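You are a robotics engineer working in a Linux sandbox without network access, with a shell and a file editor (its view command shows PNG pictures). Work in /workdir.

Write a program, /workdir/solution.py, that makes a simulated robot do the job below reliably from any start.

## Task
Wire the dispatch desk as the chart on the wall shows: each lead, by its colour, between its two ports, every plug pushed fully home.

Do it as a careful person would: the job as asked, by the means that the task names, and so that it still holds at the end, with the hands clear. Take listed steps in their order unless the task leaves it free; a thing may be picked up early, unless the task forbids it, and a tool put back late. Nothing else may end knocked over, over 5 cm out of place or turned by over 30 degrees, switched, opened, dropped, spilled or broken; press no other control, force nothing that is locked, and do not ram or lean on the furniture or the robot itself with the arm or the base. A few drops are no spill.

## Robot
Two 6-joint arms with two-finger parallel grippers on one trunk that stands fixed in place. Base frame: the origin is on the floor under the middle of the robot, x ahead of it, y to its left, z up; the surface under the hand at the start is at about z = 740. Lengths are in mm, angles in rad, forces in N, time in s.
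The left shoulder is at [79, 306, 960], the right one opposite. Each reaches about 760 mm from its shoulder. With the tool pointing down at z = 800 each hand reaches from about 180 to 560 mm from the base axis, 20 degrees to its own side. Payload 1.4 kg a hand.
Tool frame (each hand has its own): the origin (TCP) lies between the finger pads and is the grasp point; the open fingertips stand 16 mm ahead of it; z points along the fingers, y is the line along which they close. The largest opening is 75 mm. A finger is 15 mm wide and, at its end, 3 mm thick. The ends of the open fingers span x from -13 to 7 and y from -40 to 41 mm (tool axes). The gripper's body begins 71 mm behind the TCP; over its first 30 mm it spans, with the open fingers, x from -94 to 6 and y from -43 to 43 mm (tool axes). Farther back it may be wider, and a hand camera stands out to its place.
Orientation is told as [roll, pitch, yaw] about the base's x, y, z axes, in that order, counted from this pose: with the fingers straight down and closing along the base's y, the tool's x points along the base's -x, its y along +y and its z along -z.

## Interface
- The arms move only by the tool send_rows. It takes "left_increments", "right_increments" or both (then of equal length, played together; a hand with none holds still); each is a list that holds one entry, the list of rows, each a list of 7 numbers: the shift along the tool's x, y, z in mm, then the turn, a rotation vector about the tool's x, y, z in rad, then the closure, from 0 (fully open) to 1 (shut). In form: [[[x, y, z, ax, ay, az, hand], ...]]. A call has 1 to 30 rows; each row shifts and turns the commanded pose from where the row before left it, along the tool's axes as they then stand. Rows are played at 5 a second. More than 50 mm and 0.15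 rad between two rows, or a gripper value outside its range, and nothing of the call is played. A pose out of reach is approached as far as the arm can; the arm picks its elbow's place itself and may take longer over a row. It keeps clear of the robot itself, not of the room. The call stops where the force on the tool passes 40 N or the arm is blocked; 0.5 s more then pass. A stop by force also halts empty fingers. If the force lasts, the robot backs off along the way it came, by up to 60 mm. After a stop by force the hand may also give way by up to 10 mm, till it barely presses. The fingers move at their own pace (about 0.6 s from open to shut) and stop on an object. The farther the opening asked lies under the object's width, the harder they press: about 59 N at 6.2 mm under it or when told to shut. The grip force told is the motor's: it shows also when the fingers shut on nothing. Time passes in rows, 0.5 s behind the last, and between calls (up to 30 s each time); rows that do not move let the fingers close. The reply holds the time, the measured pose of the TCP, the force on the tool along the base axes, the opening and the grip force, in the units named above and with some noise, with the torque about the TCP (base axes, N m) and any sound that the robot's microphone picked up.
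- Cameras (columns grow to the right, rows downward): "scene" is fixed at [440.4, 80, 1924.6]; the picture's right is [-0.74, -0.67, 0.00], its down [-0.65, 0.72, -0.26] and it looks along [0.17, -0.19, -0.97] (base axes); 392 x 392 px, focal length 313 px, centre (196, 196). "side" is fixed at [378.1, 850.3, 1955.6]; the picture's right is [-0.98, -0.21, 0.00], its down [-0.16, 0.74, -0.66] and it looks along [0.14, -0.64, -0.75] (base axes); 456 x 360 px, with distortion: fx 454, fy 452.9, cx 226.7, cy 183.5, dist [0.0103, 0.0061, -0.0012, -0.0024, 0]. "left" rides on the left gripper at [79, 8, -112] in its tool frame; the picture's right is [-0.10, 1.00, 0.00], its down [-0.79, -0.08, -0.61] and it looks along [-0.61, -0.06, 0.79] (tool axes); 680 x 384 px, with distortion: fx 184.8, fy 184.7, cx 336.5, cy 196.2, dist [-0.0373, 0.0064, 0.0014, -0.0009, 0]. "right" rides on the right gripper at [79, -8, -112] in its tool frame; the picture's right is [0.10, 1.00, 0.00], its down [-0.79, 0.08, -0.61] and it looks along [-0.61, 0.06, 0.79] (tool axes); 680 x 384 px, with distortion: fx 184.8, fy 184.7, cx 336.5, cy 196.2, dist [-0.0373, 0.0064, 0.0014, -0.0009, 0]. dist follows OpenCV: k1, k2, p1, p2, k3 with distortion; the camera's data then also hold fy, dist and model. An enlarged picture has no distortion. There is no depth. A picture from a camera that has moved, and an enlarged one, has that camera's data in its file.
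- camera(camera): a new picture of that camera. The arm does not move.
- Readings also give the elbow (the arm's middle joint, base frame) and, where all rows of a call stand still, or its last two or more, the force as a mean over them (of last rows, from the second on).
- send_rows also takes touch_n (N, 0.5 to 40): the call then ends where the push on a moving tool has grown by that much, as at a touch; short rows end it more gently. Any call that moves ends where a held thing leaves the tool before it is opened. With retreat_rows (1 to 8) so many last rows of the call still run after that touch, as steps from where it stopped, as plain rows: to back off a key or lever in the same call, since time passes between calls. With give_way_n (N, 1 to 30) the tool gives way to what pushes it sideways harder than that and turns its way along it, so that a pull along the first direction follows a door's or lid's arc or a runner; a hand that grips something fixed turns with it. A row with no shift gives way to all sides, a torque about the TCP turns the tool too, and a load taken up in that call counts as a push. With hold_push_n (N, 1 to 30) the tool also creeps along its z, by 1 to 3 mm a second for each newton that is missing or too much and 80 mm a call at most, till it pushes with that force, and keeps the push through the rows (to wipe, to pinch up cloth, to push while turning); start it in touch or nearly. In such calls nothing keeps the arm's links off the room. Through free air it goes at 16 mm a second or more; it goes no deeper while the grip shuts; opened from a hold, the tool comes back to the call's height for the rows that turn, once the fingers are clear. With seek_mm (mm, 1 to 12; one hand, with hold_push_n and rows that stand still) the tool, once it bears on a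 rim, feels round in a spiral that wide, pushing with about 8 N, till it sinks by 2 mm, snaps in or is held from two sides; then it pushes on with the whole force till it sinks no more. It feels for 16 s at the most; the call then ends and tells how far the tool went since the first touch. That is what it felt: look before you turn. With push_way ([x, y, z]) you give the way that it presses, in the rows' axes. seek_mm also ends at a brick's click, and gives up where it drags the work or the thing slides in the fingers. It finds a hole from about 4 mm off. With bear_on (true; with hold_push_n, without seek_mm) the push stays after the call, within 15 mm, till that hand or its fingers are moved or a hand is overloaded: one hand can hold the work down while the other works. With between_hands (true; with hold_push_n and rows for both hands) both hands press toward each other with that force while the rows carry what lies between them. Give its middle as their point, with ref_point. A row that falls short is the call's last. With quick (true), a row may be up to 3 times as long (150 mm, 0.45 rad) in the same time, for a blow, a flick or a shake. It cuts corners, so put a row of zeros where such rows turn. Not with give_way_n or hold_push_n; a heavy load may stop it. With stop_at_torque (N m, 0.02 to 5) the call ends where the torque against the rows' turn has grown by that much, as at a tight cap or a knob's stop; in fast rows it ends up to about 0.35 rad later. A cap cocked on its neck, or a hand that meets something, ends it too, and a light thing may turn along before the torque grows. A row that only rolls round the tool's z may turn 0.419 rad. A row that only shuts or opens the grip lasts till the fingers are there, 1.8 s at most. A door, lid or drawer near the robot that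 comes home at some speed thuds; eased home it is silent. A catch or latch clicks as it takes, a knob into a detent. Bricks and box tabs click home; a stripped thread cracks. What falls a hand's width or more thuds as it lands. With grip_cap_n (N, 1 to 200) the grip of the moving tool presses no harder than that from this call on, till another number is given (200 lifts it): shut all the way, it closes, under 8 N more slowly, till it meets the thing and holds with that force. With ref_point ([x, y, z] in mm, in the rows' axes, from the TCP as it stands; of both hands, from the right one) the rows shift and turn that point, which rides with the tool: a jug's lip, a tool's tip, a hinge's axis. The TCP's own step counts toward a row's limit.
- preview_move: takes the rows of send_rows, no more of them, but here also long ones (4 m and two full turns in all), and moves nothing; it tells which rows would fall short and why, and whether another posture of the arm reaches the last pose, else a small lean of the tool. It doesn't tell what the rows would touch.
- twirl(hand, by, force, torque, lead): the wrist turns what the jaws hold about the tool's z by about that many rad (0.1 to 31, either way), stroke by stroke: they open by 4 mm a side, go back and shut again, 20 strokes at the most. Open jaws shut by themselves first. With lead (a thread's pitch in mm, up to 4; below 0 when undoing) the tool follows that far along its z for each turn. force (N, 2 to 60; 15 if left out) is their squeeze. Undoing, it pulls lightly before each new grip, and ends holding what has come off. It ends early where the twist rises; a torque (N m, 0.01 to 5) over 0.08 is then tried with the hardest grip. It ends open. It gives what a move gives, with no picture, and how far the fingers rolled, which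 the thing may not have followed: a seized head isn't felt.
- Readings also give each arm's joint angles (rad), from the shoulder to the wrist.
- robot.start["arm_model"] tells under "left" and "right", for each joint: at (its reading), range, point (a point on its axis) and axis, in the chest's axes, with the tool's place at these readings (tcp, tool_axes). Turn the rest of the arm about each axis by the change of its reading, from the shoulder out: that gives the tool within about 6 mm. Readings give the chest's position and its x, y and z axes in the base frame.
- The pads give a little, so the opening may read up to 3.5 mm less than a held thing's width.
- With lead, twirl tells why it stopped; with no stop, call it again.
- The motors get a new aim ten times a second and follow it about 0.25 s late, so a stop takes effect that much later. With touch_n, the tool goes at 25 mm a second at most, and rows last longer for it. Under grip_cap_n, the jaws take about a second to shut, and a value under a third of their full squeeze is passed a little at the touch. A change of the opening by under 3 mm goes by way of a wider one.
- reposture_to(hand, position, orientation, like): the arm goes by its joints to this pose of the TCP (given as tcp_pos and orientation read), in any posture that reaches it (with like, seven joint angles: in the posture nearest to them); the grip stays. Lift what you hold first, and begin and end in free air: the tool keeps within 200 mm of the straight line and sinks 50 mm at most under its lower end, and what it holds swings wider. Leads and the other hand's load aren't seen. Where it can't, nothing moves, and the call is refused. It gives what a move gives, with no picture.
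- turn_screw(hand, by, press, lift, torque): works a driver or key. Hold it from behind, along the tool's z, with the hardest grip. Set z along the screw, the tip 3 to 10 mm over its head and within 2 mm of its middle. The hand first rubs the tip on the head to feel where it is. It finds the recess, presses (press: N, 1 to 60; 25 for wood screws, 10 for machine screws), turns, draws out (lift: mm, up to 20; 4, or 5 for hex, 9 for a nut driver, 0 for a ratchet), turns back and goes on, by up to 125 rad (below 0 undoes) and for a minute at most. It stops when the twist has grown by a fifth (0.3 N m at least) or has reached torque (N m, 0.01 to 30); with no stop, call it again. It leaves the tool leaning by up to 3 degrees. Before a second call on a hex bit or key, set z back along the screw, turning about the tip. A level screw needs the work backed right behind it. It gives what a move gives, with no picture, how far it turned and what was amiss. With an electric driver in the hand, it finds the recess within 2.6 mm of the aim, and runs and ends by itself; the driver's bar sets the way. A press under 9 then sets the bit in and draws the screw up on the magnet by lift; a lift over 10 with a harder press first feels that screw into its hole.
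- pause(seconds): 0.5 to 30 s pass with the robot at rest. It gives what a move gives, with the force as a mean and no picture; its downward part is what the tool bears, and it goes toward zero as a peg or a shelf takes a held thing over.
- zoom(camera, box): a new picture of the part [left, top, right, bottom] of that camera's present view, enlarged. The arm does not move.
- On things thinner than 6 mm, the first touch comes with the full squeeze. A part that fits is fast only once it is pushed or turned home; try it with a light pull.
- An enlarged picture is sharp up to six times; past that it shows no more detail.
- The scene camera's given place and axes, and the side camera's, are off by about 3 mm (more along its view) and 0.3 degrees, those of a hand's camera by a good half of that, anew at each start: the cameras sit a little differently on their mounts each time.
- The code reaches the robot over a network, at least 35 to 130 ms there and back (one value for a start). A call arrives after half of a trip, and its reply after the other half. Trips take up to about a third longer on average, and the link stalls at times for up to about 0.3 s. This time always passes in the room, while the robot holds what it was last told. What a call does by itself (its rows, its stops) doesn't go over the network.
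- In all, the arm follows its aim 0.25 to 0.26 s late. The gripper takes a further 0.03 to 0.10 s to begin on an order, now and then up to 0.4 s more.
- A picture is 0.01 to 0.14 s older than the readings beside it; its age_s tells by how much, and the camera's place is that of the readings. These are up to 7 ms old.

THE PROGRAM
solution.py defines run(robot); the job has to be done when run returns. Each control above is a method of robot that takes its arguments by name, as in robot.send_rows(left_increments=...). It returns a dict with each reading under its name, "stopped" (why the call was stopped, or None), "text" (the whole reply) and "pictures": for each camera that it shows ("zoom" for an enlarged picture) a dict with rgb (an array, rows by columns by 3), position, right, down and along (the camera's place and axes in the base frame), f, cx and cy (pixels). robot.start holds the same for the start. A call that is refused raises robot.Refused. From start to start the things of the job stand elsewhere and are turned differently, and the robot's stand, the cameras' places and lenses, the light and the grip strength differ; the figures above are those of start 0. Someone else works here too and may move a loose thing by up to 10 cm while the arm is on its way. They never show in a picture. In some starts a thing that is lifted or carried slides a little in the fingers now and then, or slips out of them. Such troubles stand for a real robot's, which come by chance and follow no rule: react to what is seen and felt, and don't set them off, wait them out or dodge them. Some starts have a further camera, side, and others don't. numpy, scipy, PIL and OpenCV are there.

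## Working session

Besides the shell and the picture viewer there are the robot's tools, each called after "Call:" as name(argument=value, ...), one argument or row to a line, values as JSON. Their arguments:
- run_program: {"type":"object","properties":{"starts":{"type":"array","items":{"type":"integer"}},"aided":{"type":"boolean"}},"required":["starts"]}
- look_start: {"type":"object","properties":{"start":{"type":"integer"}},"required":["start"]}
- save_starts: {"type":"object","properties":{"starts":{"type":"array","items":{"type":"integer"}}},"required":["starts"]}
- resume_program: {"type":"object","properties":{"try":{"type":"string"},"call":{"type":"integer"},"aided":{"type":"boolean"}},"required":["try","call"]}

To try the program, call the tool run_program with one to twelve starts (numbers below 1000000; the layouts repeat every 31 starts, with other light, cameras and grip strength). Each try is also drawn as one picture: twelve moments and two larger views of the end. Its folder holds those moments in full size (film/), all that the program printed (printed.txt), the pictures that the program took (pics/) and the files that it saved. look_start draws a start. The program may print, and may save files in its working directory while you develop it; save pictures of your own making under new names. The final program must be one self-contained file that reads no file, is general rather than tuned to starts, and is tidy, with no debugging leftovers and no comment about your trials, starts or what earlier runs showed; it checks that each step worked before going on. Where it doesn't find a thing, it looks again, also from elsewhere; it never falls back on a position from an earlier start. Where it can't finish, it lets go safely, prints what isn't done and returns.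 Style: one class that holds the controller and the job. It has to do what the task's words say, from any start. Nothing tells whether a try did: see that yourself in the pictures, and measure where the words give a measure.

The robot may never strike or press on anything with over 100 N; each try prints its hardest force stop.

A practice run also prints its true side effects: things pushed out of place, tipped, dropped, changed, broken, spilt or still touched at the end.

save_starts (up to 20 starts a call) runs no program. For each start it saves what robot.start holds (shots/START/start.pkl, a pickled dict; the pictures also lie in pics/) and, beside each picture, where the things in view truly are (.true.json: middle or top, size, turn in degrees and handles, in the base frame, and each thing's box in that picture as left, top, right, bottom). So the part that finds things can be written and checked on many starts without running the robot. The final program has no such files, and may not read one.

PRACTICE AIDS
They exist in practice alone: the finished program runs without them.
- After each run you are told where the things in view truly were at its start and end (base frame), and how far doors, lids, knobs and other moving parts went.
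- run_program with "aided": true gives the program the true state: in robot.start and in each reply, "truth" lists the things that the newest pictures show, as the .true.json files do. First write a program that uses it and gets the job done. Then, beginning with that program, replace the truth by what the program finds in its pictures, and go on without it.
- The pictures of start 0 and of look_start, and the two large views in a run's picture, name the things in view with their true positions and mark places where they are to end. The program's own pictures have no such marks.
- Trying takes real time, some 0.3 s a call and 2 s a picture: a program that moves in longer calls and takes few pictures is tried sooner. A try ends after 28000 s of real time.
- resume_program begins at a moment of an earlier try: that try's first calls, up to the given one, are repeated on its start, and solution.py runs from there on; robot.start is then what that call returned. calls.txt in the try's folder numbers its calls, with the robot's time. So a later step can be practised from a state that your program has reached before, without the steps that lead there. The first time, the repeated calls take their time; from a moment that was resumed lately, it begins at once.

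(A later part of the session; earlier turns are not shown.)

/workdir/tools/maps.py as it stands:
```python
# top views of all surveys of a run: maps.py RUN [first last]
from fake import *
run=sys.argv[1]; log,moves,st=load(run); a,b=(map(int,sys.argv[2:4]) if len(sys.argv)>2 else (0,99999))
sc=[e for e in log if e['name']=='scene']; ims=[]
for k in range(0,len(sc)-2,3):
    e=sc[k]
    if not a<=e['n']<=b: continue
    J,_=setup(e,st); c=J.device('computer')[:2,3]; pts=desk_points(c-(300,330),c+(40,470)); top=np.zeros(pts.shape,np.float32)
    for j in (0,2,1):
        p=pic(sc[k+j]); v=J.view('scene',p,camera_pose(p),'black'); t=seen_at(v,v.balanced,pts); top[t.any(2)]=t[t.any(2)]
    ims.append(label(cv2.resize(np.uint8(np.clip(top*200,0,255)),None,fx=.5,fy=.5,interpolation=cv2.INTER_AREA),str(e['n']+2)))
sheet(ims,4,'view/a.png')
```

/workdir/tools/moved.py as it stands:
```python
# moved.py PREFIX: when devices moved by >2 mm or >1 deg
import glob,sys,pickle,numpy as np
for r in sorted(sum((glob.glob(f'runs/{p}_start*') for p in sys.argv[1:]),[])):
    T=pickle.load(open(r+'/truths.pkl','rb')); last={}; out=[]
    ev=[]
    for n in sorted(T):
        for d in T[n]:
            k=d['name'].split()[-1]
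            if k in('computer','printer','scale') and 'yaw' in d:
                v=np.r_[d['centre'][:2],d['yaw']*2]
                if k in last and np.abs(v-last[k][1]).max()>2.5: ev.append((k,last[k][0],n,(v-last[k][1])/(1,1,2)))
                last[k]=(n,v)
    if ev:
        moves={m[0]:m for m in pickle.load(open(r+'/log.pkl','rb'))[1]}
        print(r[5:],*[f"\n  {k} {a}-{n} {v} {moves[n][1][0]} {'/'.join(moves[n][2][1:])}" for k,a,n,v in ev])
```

Call:
run_program(
  starts=[41990,43013,44005,44987,45999,46998,48008,48988,49982,51020,51999,53008],
  aided=true,
)

```text
start 41990: the program ran to its end; ended at 1286 s after 990 calls; force stops 0; side effects: none; picture: runs/032_start41990/film.png
truly, at the start (base frame, mm): white lead middle [446.0, -51.0, 743.0]; white plug middle [400.0, 86.0, 745.0], turned 17.0 degrees; white plug middle [488.0, -189.0, 745.0], turned -167.0 degrees; red lead middle [471.0, -197.0, 745.0]; red plug middle [455.0, -22.0, 747.0], turned 3.0 degrees; red plug middle [480.0, -371.0, 746.0], turned -179.0 degrees; yellow lead middle [377.0, -157.0, 743.0]; yellow plug middle [377.0, -10.0, 746.0], turned 0.0 degrees; yellow plug middle [378.0, -305.0, 746.0], turned -180.0 degrees; black lead middle [408.0, -160.0, 743.0]; black plug middle [407.0, 26.0, 746.0], turned 1.0 degrees; black plug middle [407.0, -346.0, 746.0], turned 180.0 degrees; green lead middle [450.0, -56.0, 744.0]; green plug middle [417.0, 191.0, 745.0], turned 6.0 degrees; green plug middle [493.0, -302.0, 746.0], turned -166.0 degrees; brown order box left inner wall middle [395.0, -480.0, 741.0], turned to -0.0 degrees (shut 90.0, open 0.0)
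truly, at the end (base frame, mm): white lead middle [426.0, -261.0, 775.0]; white plug middle [506.0, -215.0, 780.0], turned -89.0 degrees; white plug middle [499.0, -322.0, 780.0], turned -90.0 degrees; red lead middle [437.0, 80.0, 761.0]; red plug middle [500.0, 143.0, 779.0], turned -89.0 degrees; red plug middle [506.0, 70.0, 780.0], turned -89.0 degrees; yellow lead middle [429.0, -49.0, 761.0]; yellow plug middle [507.0, -20.0, 780.0], turned -90.0 degrees; yellow plug middle [508.0, -85.0, 780.0], turned -90.0 degrees; black lead middle [434.0, -66.0, 771.0]; black plug middle [506.0, 25.0, 779.0], turned -89.0 degrees; black plug middle [506.0, -129.0, 780.0], turned 94.0 degrees; green lead middle [421.0, 17.0, 757.0]; green plug middle [498.0, 203.0, 780.0], turned -89.0 degrees; green plug middle [506.0, -171.0, 780.0], turned -90.0 degrees; brown order box left front ear middle [326.0, -543.0, 741.0], turned to -0.0 degrees (shut 90.0, open 0.0)
truly, parts that move: brown order box left inner wall turns from 90 (shut) to 0 (open) degrees: -0 at the start, -0 to -0 on the way, -0 at the end; brown order box left front ear turns from 90 (shut) to 0 (open) degrees: -0 at the start, -0 to -0 on the way, -0 at the end

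start 43013: the program ran to its end; ended at 1408 s after 1145 calls; force stops 0; side effects: none; picture: runs/032_start43013/film.png
truly, at the start (base frame, mm): white lead middle [446.0, -51.0, 743.0]; white plug middle [400.0, 86.0, 745.0], turned 17.0 degrees; white plug middle [488.0, -189.0, 745.0], turned -167.0 degrees; red lead middle [471.0, -197.0, 745.0]; red plug middle [455.0, -22.0, 747.0], turned 3.0 degrees; red plug middle [480.0, -371.0, 746.0], turned -179.0 degrees; yellow lead middle [377.0, -157.0, 743.0]; yellow plug middle [377.0, -10.0, 746.0], turned 0.0 degrees; yellow plug middle [378.0, -305.0, 746.0], turned -180.0 degrees; black lead middle [408.0, -160.0, 743.0]; black plug middle [407.0, 26.0, 746.0], turned 1.0 degrees; black plug middle [407.0, -346.0, 746.0], turned 180.0 degrees; green lead middle [450.0, -56.0, 744.0]; green plug middle [417.0, 191.0, 745.0], turned 6.0 degrees; green plug middle [493.0, -302.0, 746.0], turned -166.0 degrees; postal scale middle [594.0, -322.0, 780.0], turned -90.0 degrees
truly, at the end (base frame, mm): white lead middle [426.0, -263.0, 775.0]; white plug middle [505.0, -214.0, 780.0], turned -90.0 degrees; white plug middle [499.0, -322.0, 780.0], turned -90.0 degrees; red lead middle [411.0, 95.0, 761.0]; red plug middle [500.0, 144.0, 780.0], turned -89.0 degrees; red plug middle [506.0, 70.0, 780.0], turned -90.0 degrees; yellow lead middle [427.0, -47.0, 770.0]; yellow plug middle [508.0, -20.0, 780.0], turned -90.0 degrees; yellow plug middle [508.0, -85.0, 780.0], turned -90.0 degrees; black lead middle [416.0, -39.0, 760.0]; black plug middle [505.0, 25.0, 779.0], turned -90.0 degrees; black plug middle [506.0, -128.0, 780.0], turned -90.0 degrees; green lead middle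 [419.0, 16.0, 760.0]; green plug middle [497.0, 204.0, 780.0], turned -89.0 degrees; green plug middle [506.0, -171.0, 780.0], turned -90.0 degrees; brown order box left front ear middle [326.0, -543.0, 741.0], turned to -0.0 degrees (shut 90.0, open 0.0)
truly, parts that move: brown order box left front ear turns from 90 (shut) to 0 (open) degrees: -0 at the start, -0 to -0 on the way, -0 at the end; brown order box left inner wall turns from 90 (shut) to 0 (open) degrees: -0 at the start, -0 to -0 on the way, -0 at the end
Setback: the black plug did not go into the computer.

start 44005: the program ran to its end; ended at 1192 s after 950 calls; force stops 0; side effects: none; picture: runs/032_start44005/film.png
truly, at the start (base frame, mm): white lead middle [446.0, -51.0, 743.0]; white plug middle [400.0, 87.0, 745.0], turned 17.0 degrees; white plug middle [488.0, -189.0, 745.0], turned -167.0 degrees; red lead middle [471.0, -196.0, 745.0]; red plug middle [455.0, -22.0, 747.0], turned 3.0 degrees; red plug middle [480.0, -371.0, 746.0], turned -179.0 degrees; yellow lead middle [377.0, -157.0, 743.0]; yellow plug middle [377.0, -10.0, 746.0], turned 0.0 degrees; yellow plug middle [378.0, -305.0, 746.0], turned -180.0 degrees; black lead middle [408.0, -160.0, 743.0]; black plug middle [407.0, 26.0, 746.0], turned 1.0 degrees; black plug middle [407.0, -346.0, 746.0], turned -180.0 degrees; green lead middle [450.0, -55.0, 744.0]; green plug middle [417.0, 192.0, 745.0], turned 6.0 degrees; green plug middle [493.0, -302.0, 746.0], turned -166.0 degrees; brown order box left inner wall middle [395.0, -480.0, 741.0], turned to -0.0 degrees (shut 90.0, open 0.0)
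truly, at the end (base frame, mm): white lead middle [429.0, -258.0, 768.0]; white plug middle [506.0, -214.0, 780.0], turned -90.0 degrees; white plug middle [499.0, -322.0, 780.0], turned -90.0 degrees; red lead middle [412.0, 94.0, 762.0]; red plug middle [501.0, 144.0, 780.0], turned -89.0 degrees; red plug middle [506.0, 70.0, 780.0], turned -89.0 degrees; yellow lead middle [426.0, -53.0, 771.0]; yellow plug middle [508.0, -20.0, 780.0], turned -90.0 degrees; yellow plug middle [508.0, -85.0, 780.0], turned -90.0 degrees; black lead middle [414.0, -47.0, 760.0]; black plug middle [506.0, 25.0, 780.0], turned -91.0 degrees; black plug middle [506.0, -128.0, 780.0], turned -90.0 degrees; green lead middle [418.0, 16.0, 762.0]; green plug middle [498.0, 203.0, 780.0], turned -89.0 degrees; green plug middle [506.0, -171.0, 780.0], turned -90.0 degrees; brown order box left front ear middle [326.0, -543.0, 741.0], turned to -0.0 degrees (shut 90.0, open 0.0)
truly, parts that move: brown order box left inner wall turns from 90 (shut) to 0 (open) degrees: -0 at the start, -0 to -0 on the way, -0 at the end; brown order box left front ear turns from 90 (shut) to 0 (open) degrees: -0 at the start, -0 to -0 on the way, -0 at the end

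start 44987: the program ran to its end; ended at 1227 s after 928 calls; force stops 0; side effects: none; picture: runs/032_start44987/film.png
truly, at the start (base frame, mm): white lead middle [240.0, -80.0, 743.0]; white plug middle [242.0, 66.0, 745.0], turned -1.0 degrees; white plug middle [239.0, -224.0, 745.0], turned 179.0 degrees; red lead middle [393.0, -74.0, 744.0]; red plug middle [356.0, 96.0, 746.0], turned 4.0 degrees; red plug middle [459.0, -237.0, 746.0], turned -153.0 degrees; yellow lead middle [326.0, -160.0, 743.0]; yellow plug middle [325.0, -13.0, 746.0], turned 2.0 degrees; yellow plug middle [326.0, -307.0, 746.0], turned 180.0 degrees; black lead middle [363.0, -179.0, 743.0]; black plug middle [338.0, 5.0, 746.0], turned 14.0 degrees; black plug middle [367.0, -364.0, 746.0], turned -180.0 degrees; green lead middle [419.0, -213.0, 742.0]; green plug middle [406.0, 36.0, 745.0], turned 3.0 degrees; green plug middle [429.0, -463.0, 745.0], turned -177.0 degrees; postal scale middle [538.0, -323.0, 780.0], turned -92.0 degrees
truly, at the end (base frame, mm): white lead middle [373.0, -260.0, 772.0]; white plug middle [456.0, -215.0, 780.0], turned -90.0 degrees; white plug middle [442.0, -320.0, 780.0], turned -92.0 degrees; red lead middle [358.0, 88.0, 759.0]; red plug middle [443.0, 137.0, 779.0], turned -73.0 degrees; red plug middle [456.0, 70.0, 779.0], turned -89.0 degrees; yellow lead middle [376.0, -48.0, 770.0]; yellow plug middle [458.0, -20.0, 780.0], turned -90.0 degrees; yellow plug middle [458.0, -85.0, 780.0], turned -90.0 degrees; black lead middle [363.0, -49.0, 761.0]; black plug middle [456.0, 25.0, 780.0], turned -90.0 degrees; black plug middle [456.0, -129.0, 780.0], turned -90.0 degrees; green lead middle [350.0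, 0.0, 757.0]; green plug middle [424.0, 193.0, 780.0], turned -72.0 degrees; green plug middle [456.0, -171.0, 780.0], turned -90.0 degrees; brown order box left front ear middle [276.0, -543.0, 741.0], turned to -0.0 degrees (shut 90.0, open 0.0)
truly, parts that move: brown order box left front ear turns from 90 (shut) to 0 (open) degrees: -0 at the start, -0 to -0 on the way, -0 at the end; brown order box left inner wall turns from 90 (shut) to 0 (open) degrees: -0 at the start, -0 to -0 on the way, -0 at the end

start 45999: the program ran to its end; ended at 1625 s after 1222 calls; force stops 0; side effects: none; picture: runs/032_start45999/film.png
truly, at the start (base frame, mm): white lead middle [234.0, -149.0, 743.0]; white plug middle [238.0, -4.0, 745.0], turned -2.0 degrees; white plug middle [229.0, -293.0, 745.0], turned 178.0 degrees; red lead middle [424.0, -198.0, 743.0]; red plug middle [418.0, -23.0, 746.0], turned 2.0 degrees; red plug middle [431.0, -374.0, 746.0], turned -178.0 degrees; yellow lead middle [326.0, -110.0, 743.0]; yellow plug middle [326.0, 38.0, 746.0], turned 0.0 degrees; yellow plug middle [326.0, -257.0, 746.0], turned -180.0 degrees; black lead middle [347.0, -8.0, 743.0]; black plug middle [320.0, 176.0, 746.0], turned 8.0 degrees; black plug middle [372.0, -192.0, 746.0], turned -172.0 degrees; green lead middle [388.0, -111.0, 742.0]; green plug middle [406.0, 138.0, 745.0], turned -4.0 degrees; green plug middle [369.0, -361.0, 745.0], turned 176.0 degrees; brown order box left inner wall middle [345.0, -430.0, 741.0], turned to -0.0 degrees (shut 90.0, open 0.0)
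truly, at the end (base frame, mm): white lead middle [387.0, -218.0, 771.0]; white plug middle [456.0, -164.0, 780.0], turned -90.0 degrees; white plug middle [470.0, -272.0, 780.0], turned -88.0 degrees; red lead middle [367.0, 115.0, 759.0]; red plug middle [442.0, 186.0, 779.0], turned -77.0 degrees; red plug middle [456.0, 120.0, 779.0], turned -90.0 degrees; yellow lead middle [403.0, -26.0, 772.0]; yellow plug middle [457.0, 30.0, 780.0], turned -90.0 degrees; yellow plug middle [458.0, -35.0, 780.0], turned -90.0 degrees; black lead middle [368.0, 3.0, 757.0]; black plug middle [456.0, 75.0, 780.0], turned -91.0 degrees; black plug middle [456.0, -78.0, 779.0], turned -90.0 degrees; green lead middle [359.0, 54.0, 756.0]; green plug middle [428.0, 244.0, 780.0], turned -78.0 degrees; green plug middle [456.0, -121.0, 780.0], turned -90.0 degrees; brown order box left front ear middle [276.0, -493.0, 741.0], turned to -0.0 degrees (shut 90.0, open 0.0)
truly, parts that move: brown order box left inner wall turns from 90 (shut) to 0 (open) degrees: -0 at the start, -0 to -0 on the way, -0 at the end; brown order box left front ear turns from 90 (shut) to 0 (open) degrees: -0 at the start, -0 to -0 on the way, -0 at the end
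Setback: the fingers did not close on the green plug.
Setback: something held the left arm back.
Setback: something held the right arm back.
Setback: the yellow plug slipped out of the fingers.
Setback: the left hand does not see the yellow plug.

start 46998: the program ran to its end; ended at 1784 s after 1309 calls; force stops 0; side effects: none; picture: runs/032_start46998/film.png
truly, at the start (base frame, mm): white lead middle [255.0, -112.0, 743.0]; white plug middle [259.0, 33.0, 745.0], turned -1.0 degrees; white plug middle [252.0, -256.0, 745.0], turned 179.0 degrees; red lead middle [303.0, -137.0, 743.0]; red plug middle [292.0, 38.0, 746.0], turned 4.0 degrees; red plug middle [315.0, -313.0, 746.0], turned -176.0 degrees; yellow lead middle [326.0, -70.0, 743.0]; yellow plug middle [326.0, 77.0, 746.0], turned 0.0 degrees; yellow plug middle [325.0, -218.0, 746.0], turned 180.0 degrees; black lead middle [356.0, -106.0, 743.0]; black plug middle [363.0, 80.0, 746.0], turned -2.0 degrees; black plug middle [348.0, -291.0, 746.0], turned 178.0 degrees; green lead middle [410.0, -139.0, 742.0]; green plug middle [399.0, 110.0, 745.0], turned 3.0 degrees; green plug middle [421.0, -389.0, 745.0], turned -177.0 degrees; brown order box left inner wall middle [345.0, -430.0, 741.0], turned to -0.0 degrees (shut 90.0, open 0.0)
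truly, at the end (base frame, mm): white lead middle [373.0, -212.0, 772.0]; white plug middle [456.0, -164.0, 780.0], turned -90.0 degrees; white plug middle [441.0, -271.0, 780.0], turned -89.0 degrees; red lead middle [353.0, 133.0, 761.0]; red plug middle [433.0, 185.0, 779.0], turned -72.0 degrees; red plug middle [456.0, 120.0, 780.0], turned -90.0 degrees; yellow lead middle [379.0, -6.0, 762.0]; yellow plug middle [457.0, 30.0, 780.0], turned -90.0 degrees; yellow plug middle [458.0, -35.0, 780.0], turned -90.0 degrees; black lead middle [388.0, 3.0, 767.0]; black plug middle [456.0, 75.0, 780.0], turned 91.0 degrees; black plug middle [456.0, -78.0, 780.0], turned -90.0 degrees; green lead middle [342.0, 54.0, 762.0]; green plug middle [413.0, 241.0, 780.0], turned -72.0 degrees; green plug middle [456.0, -121.0, 779.0], turned -91.0 degrees; brown order box left front ear middle [276.0, -493.0, 741.0], turned to -0.0 degrees (shut 90.0, open 0.0)
truly, parts that move: brown order box left inner wall turns from 90 (shut) to 0 (open) degrees: -0 at the start, -0 to -0 on the way, -0 at the end; brown order box left front ear turns from 90 (shut) to 0 (open) degrees: -0 at the start, -0 to -0 on the way, -0 at the end
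Setback: something held the right arm back.
Setback: the black plug has tipped in the fingers.

start 48008: the program ran to its end; ended at 1095 s after 877 calls; force stops 0; side effects: none; picture: runs/032_start48008/film.png
truly, at the start (base frame, mm): white lead middle [292.0, -88.0, 743.0]; white plug middle [298.0, 57.0, 745.0], turned -2.0 degrees; white plug middle [286.0, -232.0, 745.0], turned 178.0 degrees; red lead middle [336.0, -115.0, 743.0]; red plug middle [331.0, 61.0, 746.0], turned 2.0 degrees; red plug middle [343.0, -290.0, 746.0], turned -178.0 degrees; yellow lead middle [379.0, -110.0, 743.0]; yellow plug middle [388.0, 37.0, 747.0], turned -6.0 degrees; yellow plug middle [376.0, -257.0, 746.0], turned -180.0 degrees; black lead middle [430.0, -8.0, 744.0]; black plug middle [448.0, 177.0, 746.0], turned -4.0 degrees; black plug middle [388.0, -187.0, 746.0], turned 161.0 degrees; green lead middle [404.0, -94.0, 742.0]; green plug middle [359.0, 151.0, 745.0], turned 10.0 degrees; green plug middle [448.0, -341.0, 745.0], turned -170.0 degrees; brown order box left inner wall middle [395.0, -430.0, 741.0], turned to -0.0 degrees (shut 90.0, open 0.0)
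truly, at the end (base frame, mm): white lead middle [419.0, -198.0, 772.0]; white plug middle [506.0, -164.0, 780.0], turned -90.0 degrees; white plug middle [484.0, -261.0, 780.0], turned -100.0 degrees; red lead middle [414.0, 151.0, 764.0]; red plug middle [508.0, 201.0, 780.0], turned -72.0 degrees; red plug middle [506.0, 120.0, 780.0], turned -90.0 degrees; yellow lead middle [426.0, -4.0, 770.0]; yellow plug middle [507.0, 30.0, 780.0], turned -90.0 degrees; yellow plug middle [508.0, -35.0, 780.0], turned -89.0 degrees; black lead middle [413.0, 1.0, 761.0]; black plug middle [506.0, 75.0, 780.0], turned -91.0 degrees; black plug middle [506.0, -78.0, 780.0], turned -88.0 degrees; green lead middle [410.0, 59.0, 763.0]; green plug middle [488.0, 257.0, 780.0], turned -72.0 degrees; green plug middle [506.0, -121.0, 780.0], turned -90.0 degrees; brown order box left front ear middle [326.0, -493.0, 741.0], turned to -0.0 degrees (shut 90.0, open 0.0)
truly, parts that move: brown order box left inner wall turns from 90 (shut) to 0 (open) degrees: -0 at the start, -0 to -0 on the way, -0 at the end; brown order box left front ear turns from 90 (shut) to 0 (open) degrees: -0 at the start, -0 to -0 on the way, -0 at the end

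start 48988: the program ran to its end; ended at 1439 s after 1144 calls; force stops 0; side effects: none; picture: runs/032_start48988/film.png
truly, at the start (base frame, mm): white lead middle [238.0, -115.0, 743.0]; white plug middle [244.0, 30.0, 745.0], turned -2.0 degrees; white plug middle [232.0, -260.0, 745.0], turned 178.0 degrees; red lead middle [285.0, -208.0, 743.0]; red plug middle [293.0, -33.0, 746.0], turned -2.0 degrees; red plug middle [279.0, -384.0, 746.0], turned 178.0 degrees; yellow lead middle [322.0, -62.0, 743.0]; yellow plug middle [327.0, 85.0, 746.0], turned -2.0 degrees; yellow plug middle [316.0, -210.0, 746.0], turned 178.0 degrees; black lead middle [386.0, -117.0, 744.0]; black plug middle [411.0, 67.0, 746.0], turned -6.0 degrees; black plug middle [371.0, -302.0, 746.0], turned -179.0 degrees; green lead middle [396.0, -99.0, 742.0]; green plug middle [363.0, 146.0, 745.0], turned 3.0 degrees; green plug middle [438.0, -344.0, 745.0], turned -171.0 degrees; brown order box left inner wall middle [345.0, -480.0, 741.0], turned to -0.0 degrees (shut 90.0, open 0.0)
truly, at the end (base frame, mm): white lead middle [428.0, -288.0, 781.0]; white plug middle [456.0, -214.0, 780.0], turned 90.0 degrees; white plug middle [472.0, -322.0, 780.0], turned -95.0 degrees; red lead middle [361.0, 106.0, 763.0]; red plug middle [454.0, 144.0, 780.0], turned -87.0 degrees; red plug middle [456.0, 70.0, 780.0], turned -90.0 degrees; yellow lead middle [377.0, -52.0, 770.0]; yellow plug middle [457.0, -20.0, 780.0], turned -90.0 degrees; yellow plug middle [458.0, -85.0, 780.0], turned -90.0 degrees; black lead middle [363.0, -49.0, 760.0]; black plug middle [456.0, 25.0, 780.0], turned -91.0 degrees; black plug middle [456.0, -129.0, 780.0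], turned -89.0 degrees; green lead middle [367.0, 15.0, 764.0]; green plug middle [449.0, 204.0, 780.0], turned -86.0 degrees; green plug middle [456.0, -171.0, 780.0], turned -90.0 degrees; brown order box left front ear middle [276.0, -543.0, 741.0], turned to -0.0 degrees (shut 90.0, open 0.0)
truly, parts that move: brown order box left inner wall turns from 90 (shut) to 0 (open) degrees: -0 at the start, -0 to -0 on the way, -0 at the end; brown order box left front ear turns from 90 (shut) to 0 (open) degrees: -0 at the start, -0 to -0 on the way, -0 at the end
Setback: something held the right arm back.
Setback: something held the right arm back.
Setback: something held the right arm back.
Setback: something held the right arm back.
Setback: the white plug slipped out of the fingers.

start 49982: the program ran to its end; ended at 1198 s after 914 calls; force stops 0; side effects: none; picture: runs/032_start49982/film.png
truly, at the start (base frame, mm): white lead middle [240.0, -86.0, 743.0]; white plug middle [254.0, 59.0, 745.0], turned -6.0 degrees; white plug middle [226.0, -229.0, 745.0], turned 174.0 degrees; red lead middle [290.0, -215.0, 743.0]; red plug middle [291.0, -40.0, 746.0], turned 0.0 degrees; red plug middle [291.0, -391.0, 746.0], turned 180.0 degrees; yellow lead middle [326.0, -160.0, 743.0]; yellow plug middle [326.0, -13.0, 746.0], turned 0.0 degrees; yellow plug middle [326.0, -307.0, 746.0], turned 180.0 degrees; black lead middle [424.0, -174.0, 744.0]; black plug middle [410.0, 10.0, 746.0], turned 1.0 degrees; black plug middle [460.0, -356.0, 746.0], turned -165.0 degrees; green lead middle [442.0, -165.0, 742.0]; green plug middle [423.0, 80.0, 745.0], turned 4.0 degrees; green plug middle [407.0, -408.0, 745.0], turned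 164.0 degrees; brown order box left inner wall middle [345.0, -480.0, 741.0], turned to -0.0 degrees (shut 90.0, open 0.0)
truly, at the end (base frame, mm): white lead middle [383.0, -260.0, 772.0]; white plug middle [456.0, -214.0, 780.0], turned -90.0 degrees; white plug middle [463.0, -317.0, 780.0], turned -95.0 degrees; red lead middle [373.0, 116.0, 763.0]; red plug middle [475.0, 151.0, 780.0], turned -93.0 degrees; red plug middle [456.0, 70.0, 780.0], turned -85.0 degrees; yellow lead middle [376.0, -53.0, 776.0]; yellow plug middle [457.0, -20.0, 780.0], turned -90.0 degrees; yellow plug middle [458.0, -85.0, 780.0], turned -90.0 degrees; black lead middle [363.0, -57.0, 760.0]; black plug middle [456.0, 25.0, 780.0], turned -91.0 degrees; black plug middle [456.0, -129.0, 780.0], turned -90.0 degrees; green lead middle [390.0, 23.0, 756.0]; green plug middle [475.0, 210.0, 780.0], turned -91.0 degrees; green plug middle [456.0, -172.0, 780.0], turned -90.0 degrees; brown order box left front ear middle [276.0, -543.0, 741.0], turned to -0.0 degrees (shut 90.0, open 0.0)
truly, parts that move: brown order box left inner wall turns from 90 (shut) to 0 (open) degrees: -0 at the start, -0 to -0 on the way, -0 at the end; brown order box left front ear turns from 90 (shut) to 0 (open) degrees: -0 at the start, -0 to -0 on the way, -0 at the end

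start 51020: the program ran to its end; ended at 1080 s after 851 calls; force stops 1, the hardest at 40 N; side effects: none; picture: runs/032_start51020/film.png
truly, at the start (base frame, mm): white lead middle [301.0, -259.0, 743.0]; white plug middle [311.0, -114.0, 745.0], turned -3.0 degrees; white plug middle [288.0, -403.0, 745.0], turned 176.0 degrees; red lead middle [390.0, -113.0, 745.0]; red plug middle [407.0, 61.0, 746.0], turned 6.0 degrees; red plug middle [343.0, -281.0, 746.0], turned 157.0 degrees; yellow lead middle [372.0, -213.0, 743.0]; yellow plug middle [342.0, -69.0, 746.0], turned 17.0 degrees; yellow plug middle [376.0, -359.0, 746.0], turned 178.0 degrees; black lead middle [291.0, -122.0, 743.0]; black plug middle [294.0, 64.0, 746.0], turned -1.0 degrees; black plug middle [288.0, -307.0, 746.0], turned -179.0 degrees; green lead middle [456.0, -103.0, 742.0]; green plug middle [455.0, 147.0, 745.0], turned 0.0 degrees; green plug middle [456.0, -353.0, 745.0], turned -180.0 degrees; brown order box left inner wall middle [395.0, -530.0, 741.0], turned to -0.0 degrees (shut 90.0, open 0.0)
truly, at the end (base frame, mm): white lead middle [429.0, -311.0, 772.0]; white plug middle [506.0, -264.0, 780.0], turned -90.0 degrees; white plug middle [504.0, -365.0, 780.0], turned -90.0 degrees; red lead middle [401.0, 48.0, 762.0]; red plug middle [479.0, 98.0, 780.0], turned -79.0 degrees; red plug middle [506.0, 20.0, 780.0], turned -91.0 degrees; yellow lead middle [426.0, -103.0, 770.0]; yellow plug middle [508.0, -70.0, 780.0], turned -90.0 degrees; yellow plug middle [508.0, -135.0, 780.0], turned -90.0 degrees; black lead middle [413.0, -99.0, 761.0]; black plug middle [506.0, -25.0, 780.0], turned -90.0 degrees; black plug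 middle [506.0, -179.0, 780.0], turned -90.0 degrees; green lead middle [405.0, -37.0, 762.0]; green plug middle [469.0, 157.0, 780.0], turned -82.0 degrees; green plug middle [506.0, -221.0, 780.0], turned -90.0 degrees; brown order box left front ear middle [326.0, -593.0, 741.0], turned to -0.0 degrees (shut 90.0, open 0.0)
truly, parts that move: brown order box left inner wall turns from 90 (shut) to 0 (open) degrees: -0 at the start, -0 to -0 on the way, -0 at the end; brown order box left front ear turns from 90 (shut) to 0 (open) degrees: -0 at the start, -0 to -0 on the way, -0 at the end
Setback: something held the right arm back.

start 51999: the program ran to its end; ended at 1122 s after 919 calls; force stops 0; side effects: none; picture: runs/032_start51999/film.png
truly, at the start (base frame, mm): white lead middle [294.0, -108.0, 743.0]; white plug middle [302.0, 37.0, 745.0], turned -3.0 degrees; white plug middle [285.0, -252.0, 745.0], turned 175.0 degrees; red lead middle [278.0, -12.0, 743.0]; red plug middle [276.0, 164.0, 746.0], turned 1.0 degrees; red plug middle [280.0, -188.0, 746.0], turned 180.0 degrees; yellow lead middle [480.0, -106.0, 744.0]; yellow plug middle [490.0, 41.0, 746.0], turned -2.0 degrees; yellow plug middle [461.0, -253.0, 747.0], turned 171.0 degrees; black lead middle [361.0, 8.0, 743.0]; black plug middle [314.0, 188.0, 746.0], turned 15.0 degrees; black plug middle [407.0, -172.0, 746.0], turned -165.0 degrees; green lead middle [467.0, -95.0, 742.0]; green plug middle [457.0, 154.0, 745.0], turned 2.0 degrees; green plug middle [478.0, -345.0, 745.0], turned -177.0 degrees; brown order box left inner wall middle [395.0, -380.0, 741.0], turned to -0.0 degrees (shut 90.0, open 0.0)
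truly, at the end (base frame, mm): white lead middle [436.0, -166.0, 773.0]; white plug middle [506.0, -114.0, 780.0], turned -90.0 degrees; white plug middle [519.0, -219.0, 780.0], turned -93.0 degrees; red lead middle [422.0, 213.0, 762.0]; red plug middle [523.0, 249.0, 780.0], turned -84.0 degrees; red plug middle [506.0, 170.0, 780.0], turned -89.0 degrees; yellow lead middle [426.0, 47.0, 770.0]; yellow plug middle [508.0, 80.0, 780.0], turned -90.0 degrees; yellow plug middle [508.0, 15.0, 780.0], turned -90.0 degrees; black lead middle [413.0, 52.0, 760.0]; black plug middle [506.0, 125.0, 779.0], turned -90.0 degrees; black plug middle [506.0, -28.0, 780.0], turned -90.0 degrees; green lead middle [430.0, 119.0, 757.0]; green plug middle [515.0, 309.0, 780.0], turned -84.0 degrees; green plug middle [506.0, -71.0, 780.0], turned -90.0 degrees; brown order box left front ear middle [326.0, -443.0, 741.0], turned to -0.0 degrees (shut 90.0, open 0.0)
truly, parts that move: brown order box left inner wall turns from 90 (shut) to 0 (open) degrees: -0 at the start, -0 to -0 on the way, -0 at the end; brown order box left front ear turns from 90 (shut) to 0 (open) degrees: -0 at the start, -0 to -0 on the way, -0 at the end

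start 53008: the program ran to its end; ended at 1223 s after 967 calls; force stops 0; side effects: none; picture: runs/032_start53008/film.png
truly, at the start (base frame, mm): white lead middle [250.0, -77.0, 743.0]; white plug middle [243.0, 68.0, 745.0], turned 5.0 degrees; white plug middle [248.0, -221.0, 745.0], turned 177.0 degrees; red lead middle [286.0, -9.0, 743.0]; red plug middle [269.0, 166.0, 746.0], turned 10.0 degrees; red plug middle [291.0, -184.0, 746.0], turned -177.0 degrees; yellow lead middle [326.0, -60.0, 743.0]; yellow plug middle [326.0, 87.0, 746.0], turned 0.0 degrees; yellow plug middle [326.0, -207.0, 746.0], turned 180.0 degrees; black lead middle [412.0, 27.0, 744.0]; black plug middle [354.0, 203.0, 746.0], turned 13.0 degrees; black plug middle [464.0, -151.0, 746.0], turned -167.0 degrees; green lead middle [414.0, -104.0, 742.0]; green plug middle [399.0, 144.0, 745.0], turned 7.0 degrees; green plug middle [435.0, -354.0, 745.0], turned -176.0 degrees; brown order box left inner wall middle [345.0, -380.0, 741.0], turned to -0.0 degrees (shut 90.0, open 0.0)
truly, at the end (base frame, mm): white lead middle [385.0, -166.0, 772.0]; white plug middle [456.0, -115.0, 780.0], turned -90.0 degrees; white plug middle [466.0, -220.0, 780.0], turned -89.0 degrees; red lead middle [356.0, 204.0, 762.0]; red plug middle [442.0, 242.0, 780.0], turned -88.0 degrees; red plug middle [456.0, 170.0, 780.0], turned -91.0 degrees; yellow lead middle [376.0, 49.0, 770.0]; yellow plug middle [457.0, 80.0, 780.0], turned -90.0 degrees; yellow plug middle [458.0, 15.0, 780.0], turned -90.0 degrees; black lead middle [363.0, 54.0, 771.0]; black plug middle [456.0, 125.0, 780.0], turned -90.0 degrees; black plug middle [456.0, -28.0, 780.0], turned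 -88.0 degrees; green lead middle [364.0, 113.0, 756.0]; green plug middle [438.0, 301.0, 780.0], turned -87.0 degrees; green plug middle [456.0, -71.0, 780.0], turned -90.0 degrees; brown order box left front ear middle [276.0, -443.0, 741.0], turned to -0.0 degrees (shut 90.0, open 0.0)
truly, parts that move: brown order box left inner wall turns from 90 (shut) to 0 (open) degrees: -0 at the start, -0 to -0 on the way, -0 at the end; brown order box left front ear turns from 90 (shut) to 0 (open) degrees: -0 at the start, -0 to -0 on the way, -0 at the end
```

```bash
cd /workdir; cat tools/gaps.py | head -40
```

```text
# gaps.py PREFIX... : true gap (mm short of home) before snap, after snap and at the end, for power/computer ports
import glob,re,sys,pickle,collections,numpy as np
tip={'red':9.5,'black':9.5,'yellow':13,'green':9,'white':9}
B=collections.defaultdict(list); A=collections.defaultdict(list); Z=collections.defaultdict(list); D=[]
for r in sorted(sum((glob.glob(f'runs/{p}_start*') for p in sys.argv[1:]),[])):
    T=pickle.load(open(r+'/truths.pkl','rb')); end=T[max(T)]
    cx=[d['centre'][0] for t in T.values() for d in t if 'computer' in d['name']]; face=470 if cx[0]<570 else 520
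    snap=False; last=None
    for l in open(r+'/trace.txt'):
        m=re.search(r'(?:handle|inspect|tighten) (\w+) (\w+)',l)
        if m: c,dev=m.groups()
        if 'heard: snap' in l: snap=True; before=last
        m=re.search(r'press -> F ([-\d.]+).*TRUE \[([-\d.]+), ([-\d.]+)',l)
        if m and dev in('power','computer'):
            d=re.search(r'dev \[([-\d.]+)',l); f=float(d[1])-75 if d and dev=='computer' else face
            last=f-(38-tip[c])/2-float(m[2])
            if snap and float(m[1])==0:
                B[tip[c]].append(before); A[tip[c]].append(last)
                e=[p for p in end if p['name']==c+' plug' and abs(p['centre'][1]-float(m[3]))<8]
                if e:
                    g=(cx[-1]-75 if dev=='computer' else face)-(38-tip[c])/2-e[0]['centre'][0]; Z[tip[c]].append(g)
                    if g>1 or (before or 9)<2: D.append((r[5:],l.split()[0],c,dev,before,last,g))
        if 'push_home' in l: snap=False
for n,X in (('before',B),('after',A),('end',Z)):
    for k,v in X.items(): print(n,k,sorted(collections.Counter(v).items(),key=lambda x:x[0] or 0))
print(D)
```

```bash
cd /workdir && python3 tools/story.py 032_start48988 032_start45999 2>&1 | cut -c1-200 | head -220
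```

```text
032_start48988
32/93 black power R 40 0 19 0 10 0 404 63 84: h.87 d-3.5 w10.7 m1.4. m1.3. m1.1. OK
79/156 black computer R 40 0 19 0 10 0 357 -279 -75: h.94 d1 w10.4 m1.5. m0.9. m1. OK
123/211 yellow power R 40 0 19 0 10 0 319 80 90: h.96 d-1 w13.3 m1.9. m1.9. m2.0. OK
182/280 yellow computer L 40 0 19 0 10 0 305 -232 -94: h.94 d-2.3 w13.3 m2.0. m1.6. m1.7. OK
247/356 green printer L -20 0 14 0 10 125 355 144 93: h.98 d-1.9 w12.8 LAY 363 251 745 40 0 0 l 100  d-4.5
289/410 green computer R 40 0 19 0 10 9 400 -212 -73: h d-0 w15.7 m2.2. m2.0. m2. OK
351/479 green printer L 40 0 19 0 10 0 362 245 77: h.98 d-1.2 w12.8 m2.1. m2.0. m2.0.. m2.0. OK
417/551 red printer R 40 0 19 0 10 0 285 -36 87: h.98 d0.4 w10.7 m1.7. m1.7. m1.7. OK
461/609 red power L 40 0 19 0 10 0 274 -124 -101: h.96 d-1.2 w10.4 m2.0. m1.6. m1.8 OK
533/686 white scale R 40 0 19 0 10 0 236 28 90: h.91 d1.1 w15.7 m1.2. m1.4. m1.5 OK
590/752 tug white 206 -240 745.: d0.7 w1.7 !!something held the right arm back
611/779 tug white 205 -222 745.: d3 w1.2 !!something held the right arm back
631/806 tug white 205 -222 745.: d2.7 w0.9 !!something held the right arm back
652/833 tug white 204 -218 745.: d2.9 w2 !!something held the right arm back
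677/863 tug white 205 -283 745.: d3.1 w1.7 ! ['heard: pop']
708/898 inspect green printer:.0.
710/903 inspect red printer:.0.5
712/905 inspect red power:.1.
714/907 inspect black power:.1.5
716/909 inspect yellow power:.0.
719/920 inspect yellow computer:.-1.
721/922 inspect black computer:.? w10.7 MISS HELD
746/948 inspect green computer:.-0.5
748/950 inspect white computer:.? w0 !!the white plug slipped out of the fin
761/967 white computer R 40 0 19 14 6 210 436 -218 -33: h.93(p17 r90) h.99(p16 r90) d-0.8 w9 FLATgh w13.6 w15.7 w16.2 FLAT F m0.4. m1.0. m1.0. m1.1 OK
871/1104 tug white 204 -171 745.: d2.5 w2
901/1138 white scale R -20 180 14 0 10 185 242 -270 149: h d2.9 w13 LAY 308 -189 745 100 0 0 r 130  d-0.7
938/1182 white scale R 40 0 19 0 10 0 285 -182 98: h.88 d0.2 w12.8 m1.3. m1.5. m1.4 OK Tg.0.5 w12.8r.0.5 w10.7 Tr.1. w10.4b.1.5 w10.7 Ty.0. w13.3y.-1. w13.3 Tb.? w10.4g.-0.5 w15.7 Tw.0. w15.7w.0. w12.
032_start45999
33/96 red printer R 46 0 19 -14 10 90 422 -19 92: h.97 d-0.8 w10.6 m1.4. m1.7. m1.8. OK
79/156 red power L 20 0 23 0 6 CR 152 399 -114 -76: f? h d-4 d-1.8 w10.6 LAY 298 -65 746 -80 0 0 l 176  d-3.6
129/218 red power L 20 0 19 0 6 CR 138 300 -60 -79: h d-1.7 d0 w10.3 LAY 308 -31 746 -100 0 0 l 166  d-1.9
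170/270 red power L 20 0 14 0 6 CR 149 314 -27 -68: h d-2.1 d0.9 w10.6 LAY 397 20 746 -60 0 0 l 169  d-2.4
209/321 red power L 40 0 19 0 10 0 396 21 -38: h.97 d-1.8 w10.6 m1.9. m1.8. m1.8 OK
251/375 green computer R 20 0 7 0 6 CR 148 351 -250 -64: h.99 d-2 d0.1 w15.6 LAY 330 -320 745 -60 0 0 r 106  d-1.3
288/420 green printer L 40 0 19 0 10 0 373 155 57: h.98 d-1.2 w12.8 m2.1. m2.0. m2.1. OK
351/488 green computer R 0 0 23 0 6 CR 213 309 -199 -90: h d-0.9 d8.7 w0 !!the fingers did not close on the gree
372/520 green computer L 40 0 19 0 10 64 310 -199 -91: h.99 d-0.8 w15.6 m2.2. m1.9. m1.9. OK
431/587 black computer L 40 0 19 0 10 0 376 -187 -82: h.92 d-1.2 w10.6 m1.4. m0.8. m0.7 OK
493/655 tug black 331 193.5 745.: d1.9 w2.2 !!something held the left arm back
517/691 black power R 20 0 7 0 6 CR 150 343 139 73: h.73 d-0.6 d0.1 w10.6 LAY 297 38 746 80 0 0 r 125  !!something held the right arm back d-0.8
561/754 black power L 40 0 19 0 10 24 345 132 57: h.91(p19 r8) h.85 d-0.8 w10.6 m0.5. m1.0. m1.0 OK
626/825 yellow computer L 40 0 19 0 10 0 347 -192 -98: h.94 d-0.8 w13.4 m2.1. m1.9. m2.1 OK
685/894 yellow power R 40 0 19 0 6 14 306 99 118: h.89(p15 r0) h.75(p14 r-87) d0.1 w11.4 FLATgh w11 w0 ! ['heard: thud'] !!the yellow plug slipped out of the fi
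732/979 yellow power R 40 0 19 0 10 0 282 66 142: h.87 h.86 d0.7 w11.2 FLATgh !!the left hand does not see the yellow LAY 318 55 749 120 0 -52 r 234  d3.1
797/1077 tug yellow 306.6 32.4 74: d2.4 w2
821/1111 yellow power R -20 180 14 0 10 185 265 -41 -174: h.97(p7 r90) d-0.1 w11.4 LAY 329 -132 749 -120 0 52 r 177  d2.8
860/1161 yellow power L 40 0 19 0 10 67 327 -148 -125: h.97(p-1 r-73) d-0.5 w11.4 FLATft w6.8 w11 w13.2 FLAT F m2. m2. m2.1 OK
958/1276 white computer L 46 0 23 0 10 54 231 -292 -94: h.93 d0.7 w12.8 LAY 318 -319 745 -80 0 0 l 77  d-0.9
991/1331 white scale R 40 0 19 0 10 0 317 -309 -79: h.99 d-0.8 w12.8 m1.9. m1.7. m1.6. OK
1034/1387 white computer R 40 0 19 0 10 0 260 -101 124: h.87 d0.9 w15.6 m1.1. m1.4. m1.3 OK Tg.0. w12.8r.-0.5 w10.6 Tr.0. w10.6b.2. w10.6 Ty.0.5 w13.2y.0. w13.2 Tb.? w10.6g.-1. w15.6 Tw.-0.5 w15.6 Tw.
```

```bash
cd /workdir; python3 tools/gaps.py 032; python3 tools/moved.py 032; python3 tools/maps.py 032_start48988 520 770; cat tools/raw.sh; ls runs/032_start48988
```

```text
before 9.5 [(3.75, 18), (4.75, 18)]
before 9 [(1.5, 1), (2.5, 1), (3.5, 4), (4.5, 18)]
before 13 [(2.5, 1), (3.5, 2), (4.5, 21)]
after 9.5 [(-0.25, 29), (0.75, 6), (1.75, 1)]
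after 9 [(-0.5, 6), (0.5, 16), (1.5, 2)]
after 13 [(-0.5, 4), (0.5, 20)]
end 9.5 [(-0.25, 35), (0.75, 1)]
end 9 [(-0.5, 23), (0.5, 1)]
end 13 [(-0.5, 17), (0.5, 7)]
[('032_start48008', '[721', 'white', 'computer', 1.5, -0.5, -0.5)]
#!/bin/bash
# raw.sh RUN a b [regex]
awk -F'[][ ]' -v a=$2 -v b=$3 '$2>=a && $2<=b' runs/$1/trace.txt | grep -E "${4:-.}" | sed 's/  */ /g; s/\.0\b//g; s/,//g; s/\[ /[/g; s/ -> / /' | cut -c1-170
calls.txt
film
film.png
log.pkl
pics
printed.txt
snaps.pkl
solution.py
trace.txt
truths.pkl
```

View /workdir/view/a.png

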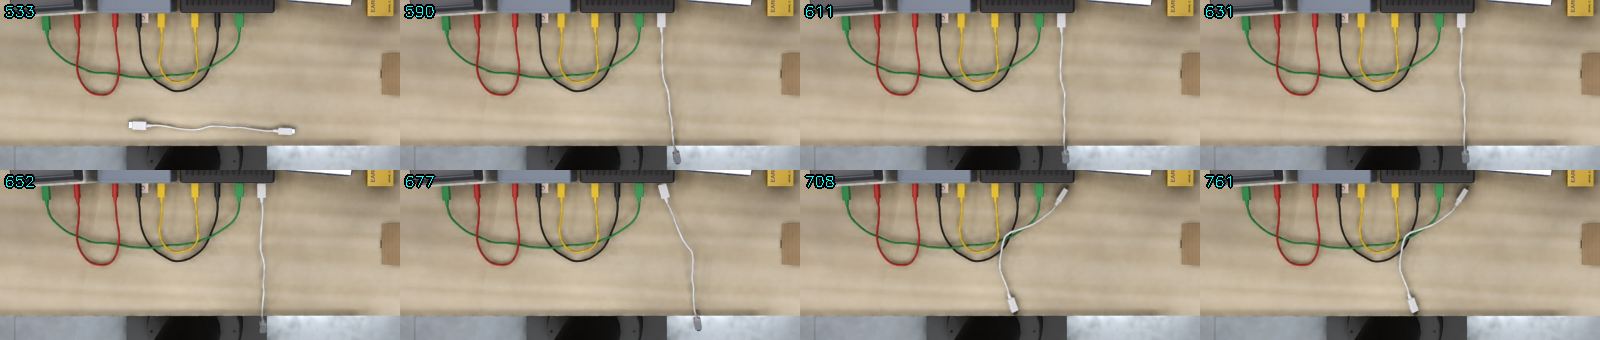

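```bash
cd /workdir && tools/raw.sh 032_start48988 586 708 | head -120
```

```text
[590 752] survey [-14.3 -6.5] 196 461 
[590 752] search_from_above white 
[590 752] tug white [206. -240. 745.5]
[592 758] tug_goal right [273. -233. 745.5] [373. -315. 756.7] 68 140.6945404449453 200 
[599 767] descend 0.7 
[600 769] grip 0 1.7 z 0.9 [-1.1 -1.4 1.7] 
[605 773] SETBACK something held the right arm back
[606 774] grip 20 19.7 z 79.5 [-0.3 -0.9 0.5] 
[611 779] survey [-14.3 -6.5] 196 461 cpu 1.1
[611 779] search_from_above white 
[611 779] tug white [205. -222. 745.5]
[613 786] tug_goal right [251. -223. 745.5] [335.1 -365.6 757.7] 46 192.3178047707693 200 
[619 793] descend 3 
[620 795] grip 0 1.2 z 3.2 [-0.8 0 1.6] 
[625 799] SETBACK something held the right arm back
[626 801] grip 20 20.3 z 74.3 [0.5 0.5 -0.4] 
[631 806] survey [-14.3 -6.5] 196 461 
[631 806] search_from_above white 
[631 806] tug white [205. -222. 745.5]
[633 812] tug_goal right [261. -222. 745.5] [337.1 -383.9 757.7] 56 212.2362608060669 200 
[640 821] descend 2.7 
[641 822] grip 0 0.9 z 3 [0.7 -0.4 0.5] 
[646 826] SETBACK something held the right arm back
[647 828] grip 20 19.7 z 71.2 [0.1 -0.7 -0.2] 
[652 833] survey [-14.3 -6.5] 196 461 
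[652 833] search_from_above white (usb_c 306 -216 16 m0.60) 
[652 833] tug white [204. -218. 745.5]
[654 839] tug_goal right [272. -221. 745.5] [335.1 -362.4 757.7] 68 201.62715014424353 200 
[660 847] descend 2.9 
[661 848] grip 0 2 z 3 [1 -0.4 0.9] 
[671 857] SETBACK something held the right arm back
[672 858] grip 20 20 z 74.6 [-0.9 -0.4 0.1] 
[677 863] survey [-14.3 -6.5] 196 461 
[677 863] search_from_above white 
[677 863] tug white [205. -283. 745.5]
[679 868] tug_goal right [249. -281. 745.5] [295.1 -100.9 757.7] 44 225.77786437626906 200 
[685 876] descend 3.1 
[686 878] grip 0 1.7 z 3.1 [-0.5 0.4 0.7] 
[698 887] ! ['heard: pop']
[703 892] grip 20 19.7 z 10.6 [0.6 -0.3 -0.1] 
[708 898] survey [-14.3 -6.5] 196 461 
[708 898] inspect green printer
```

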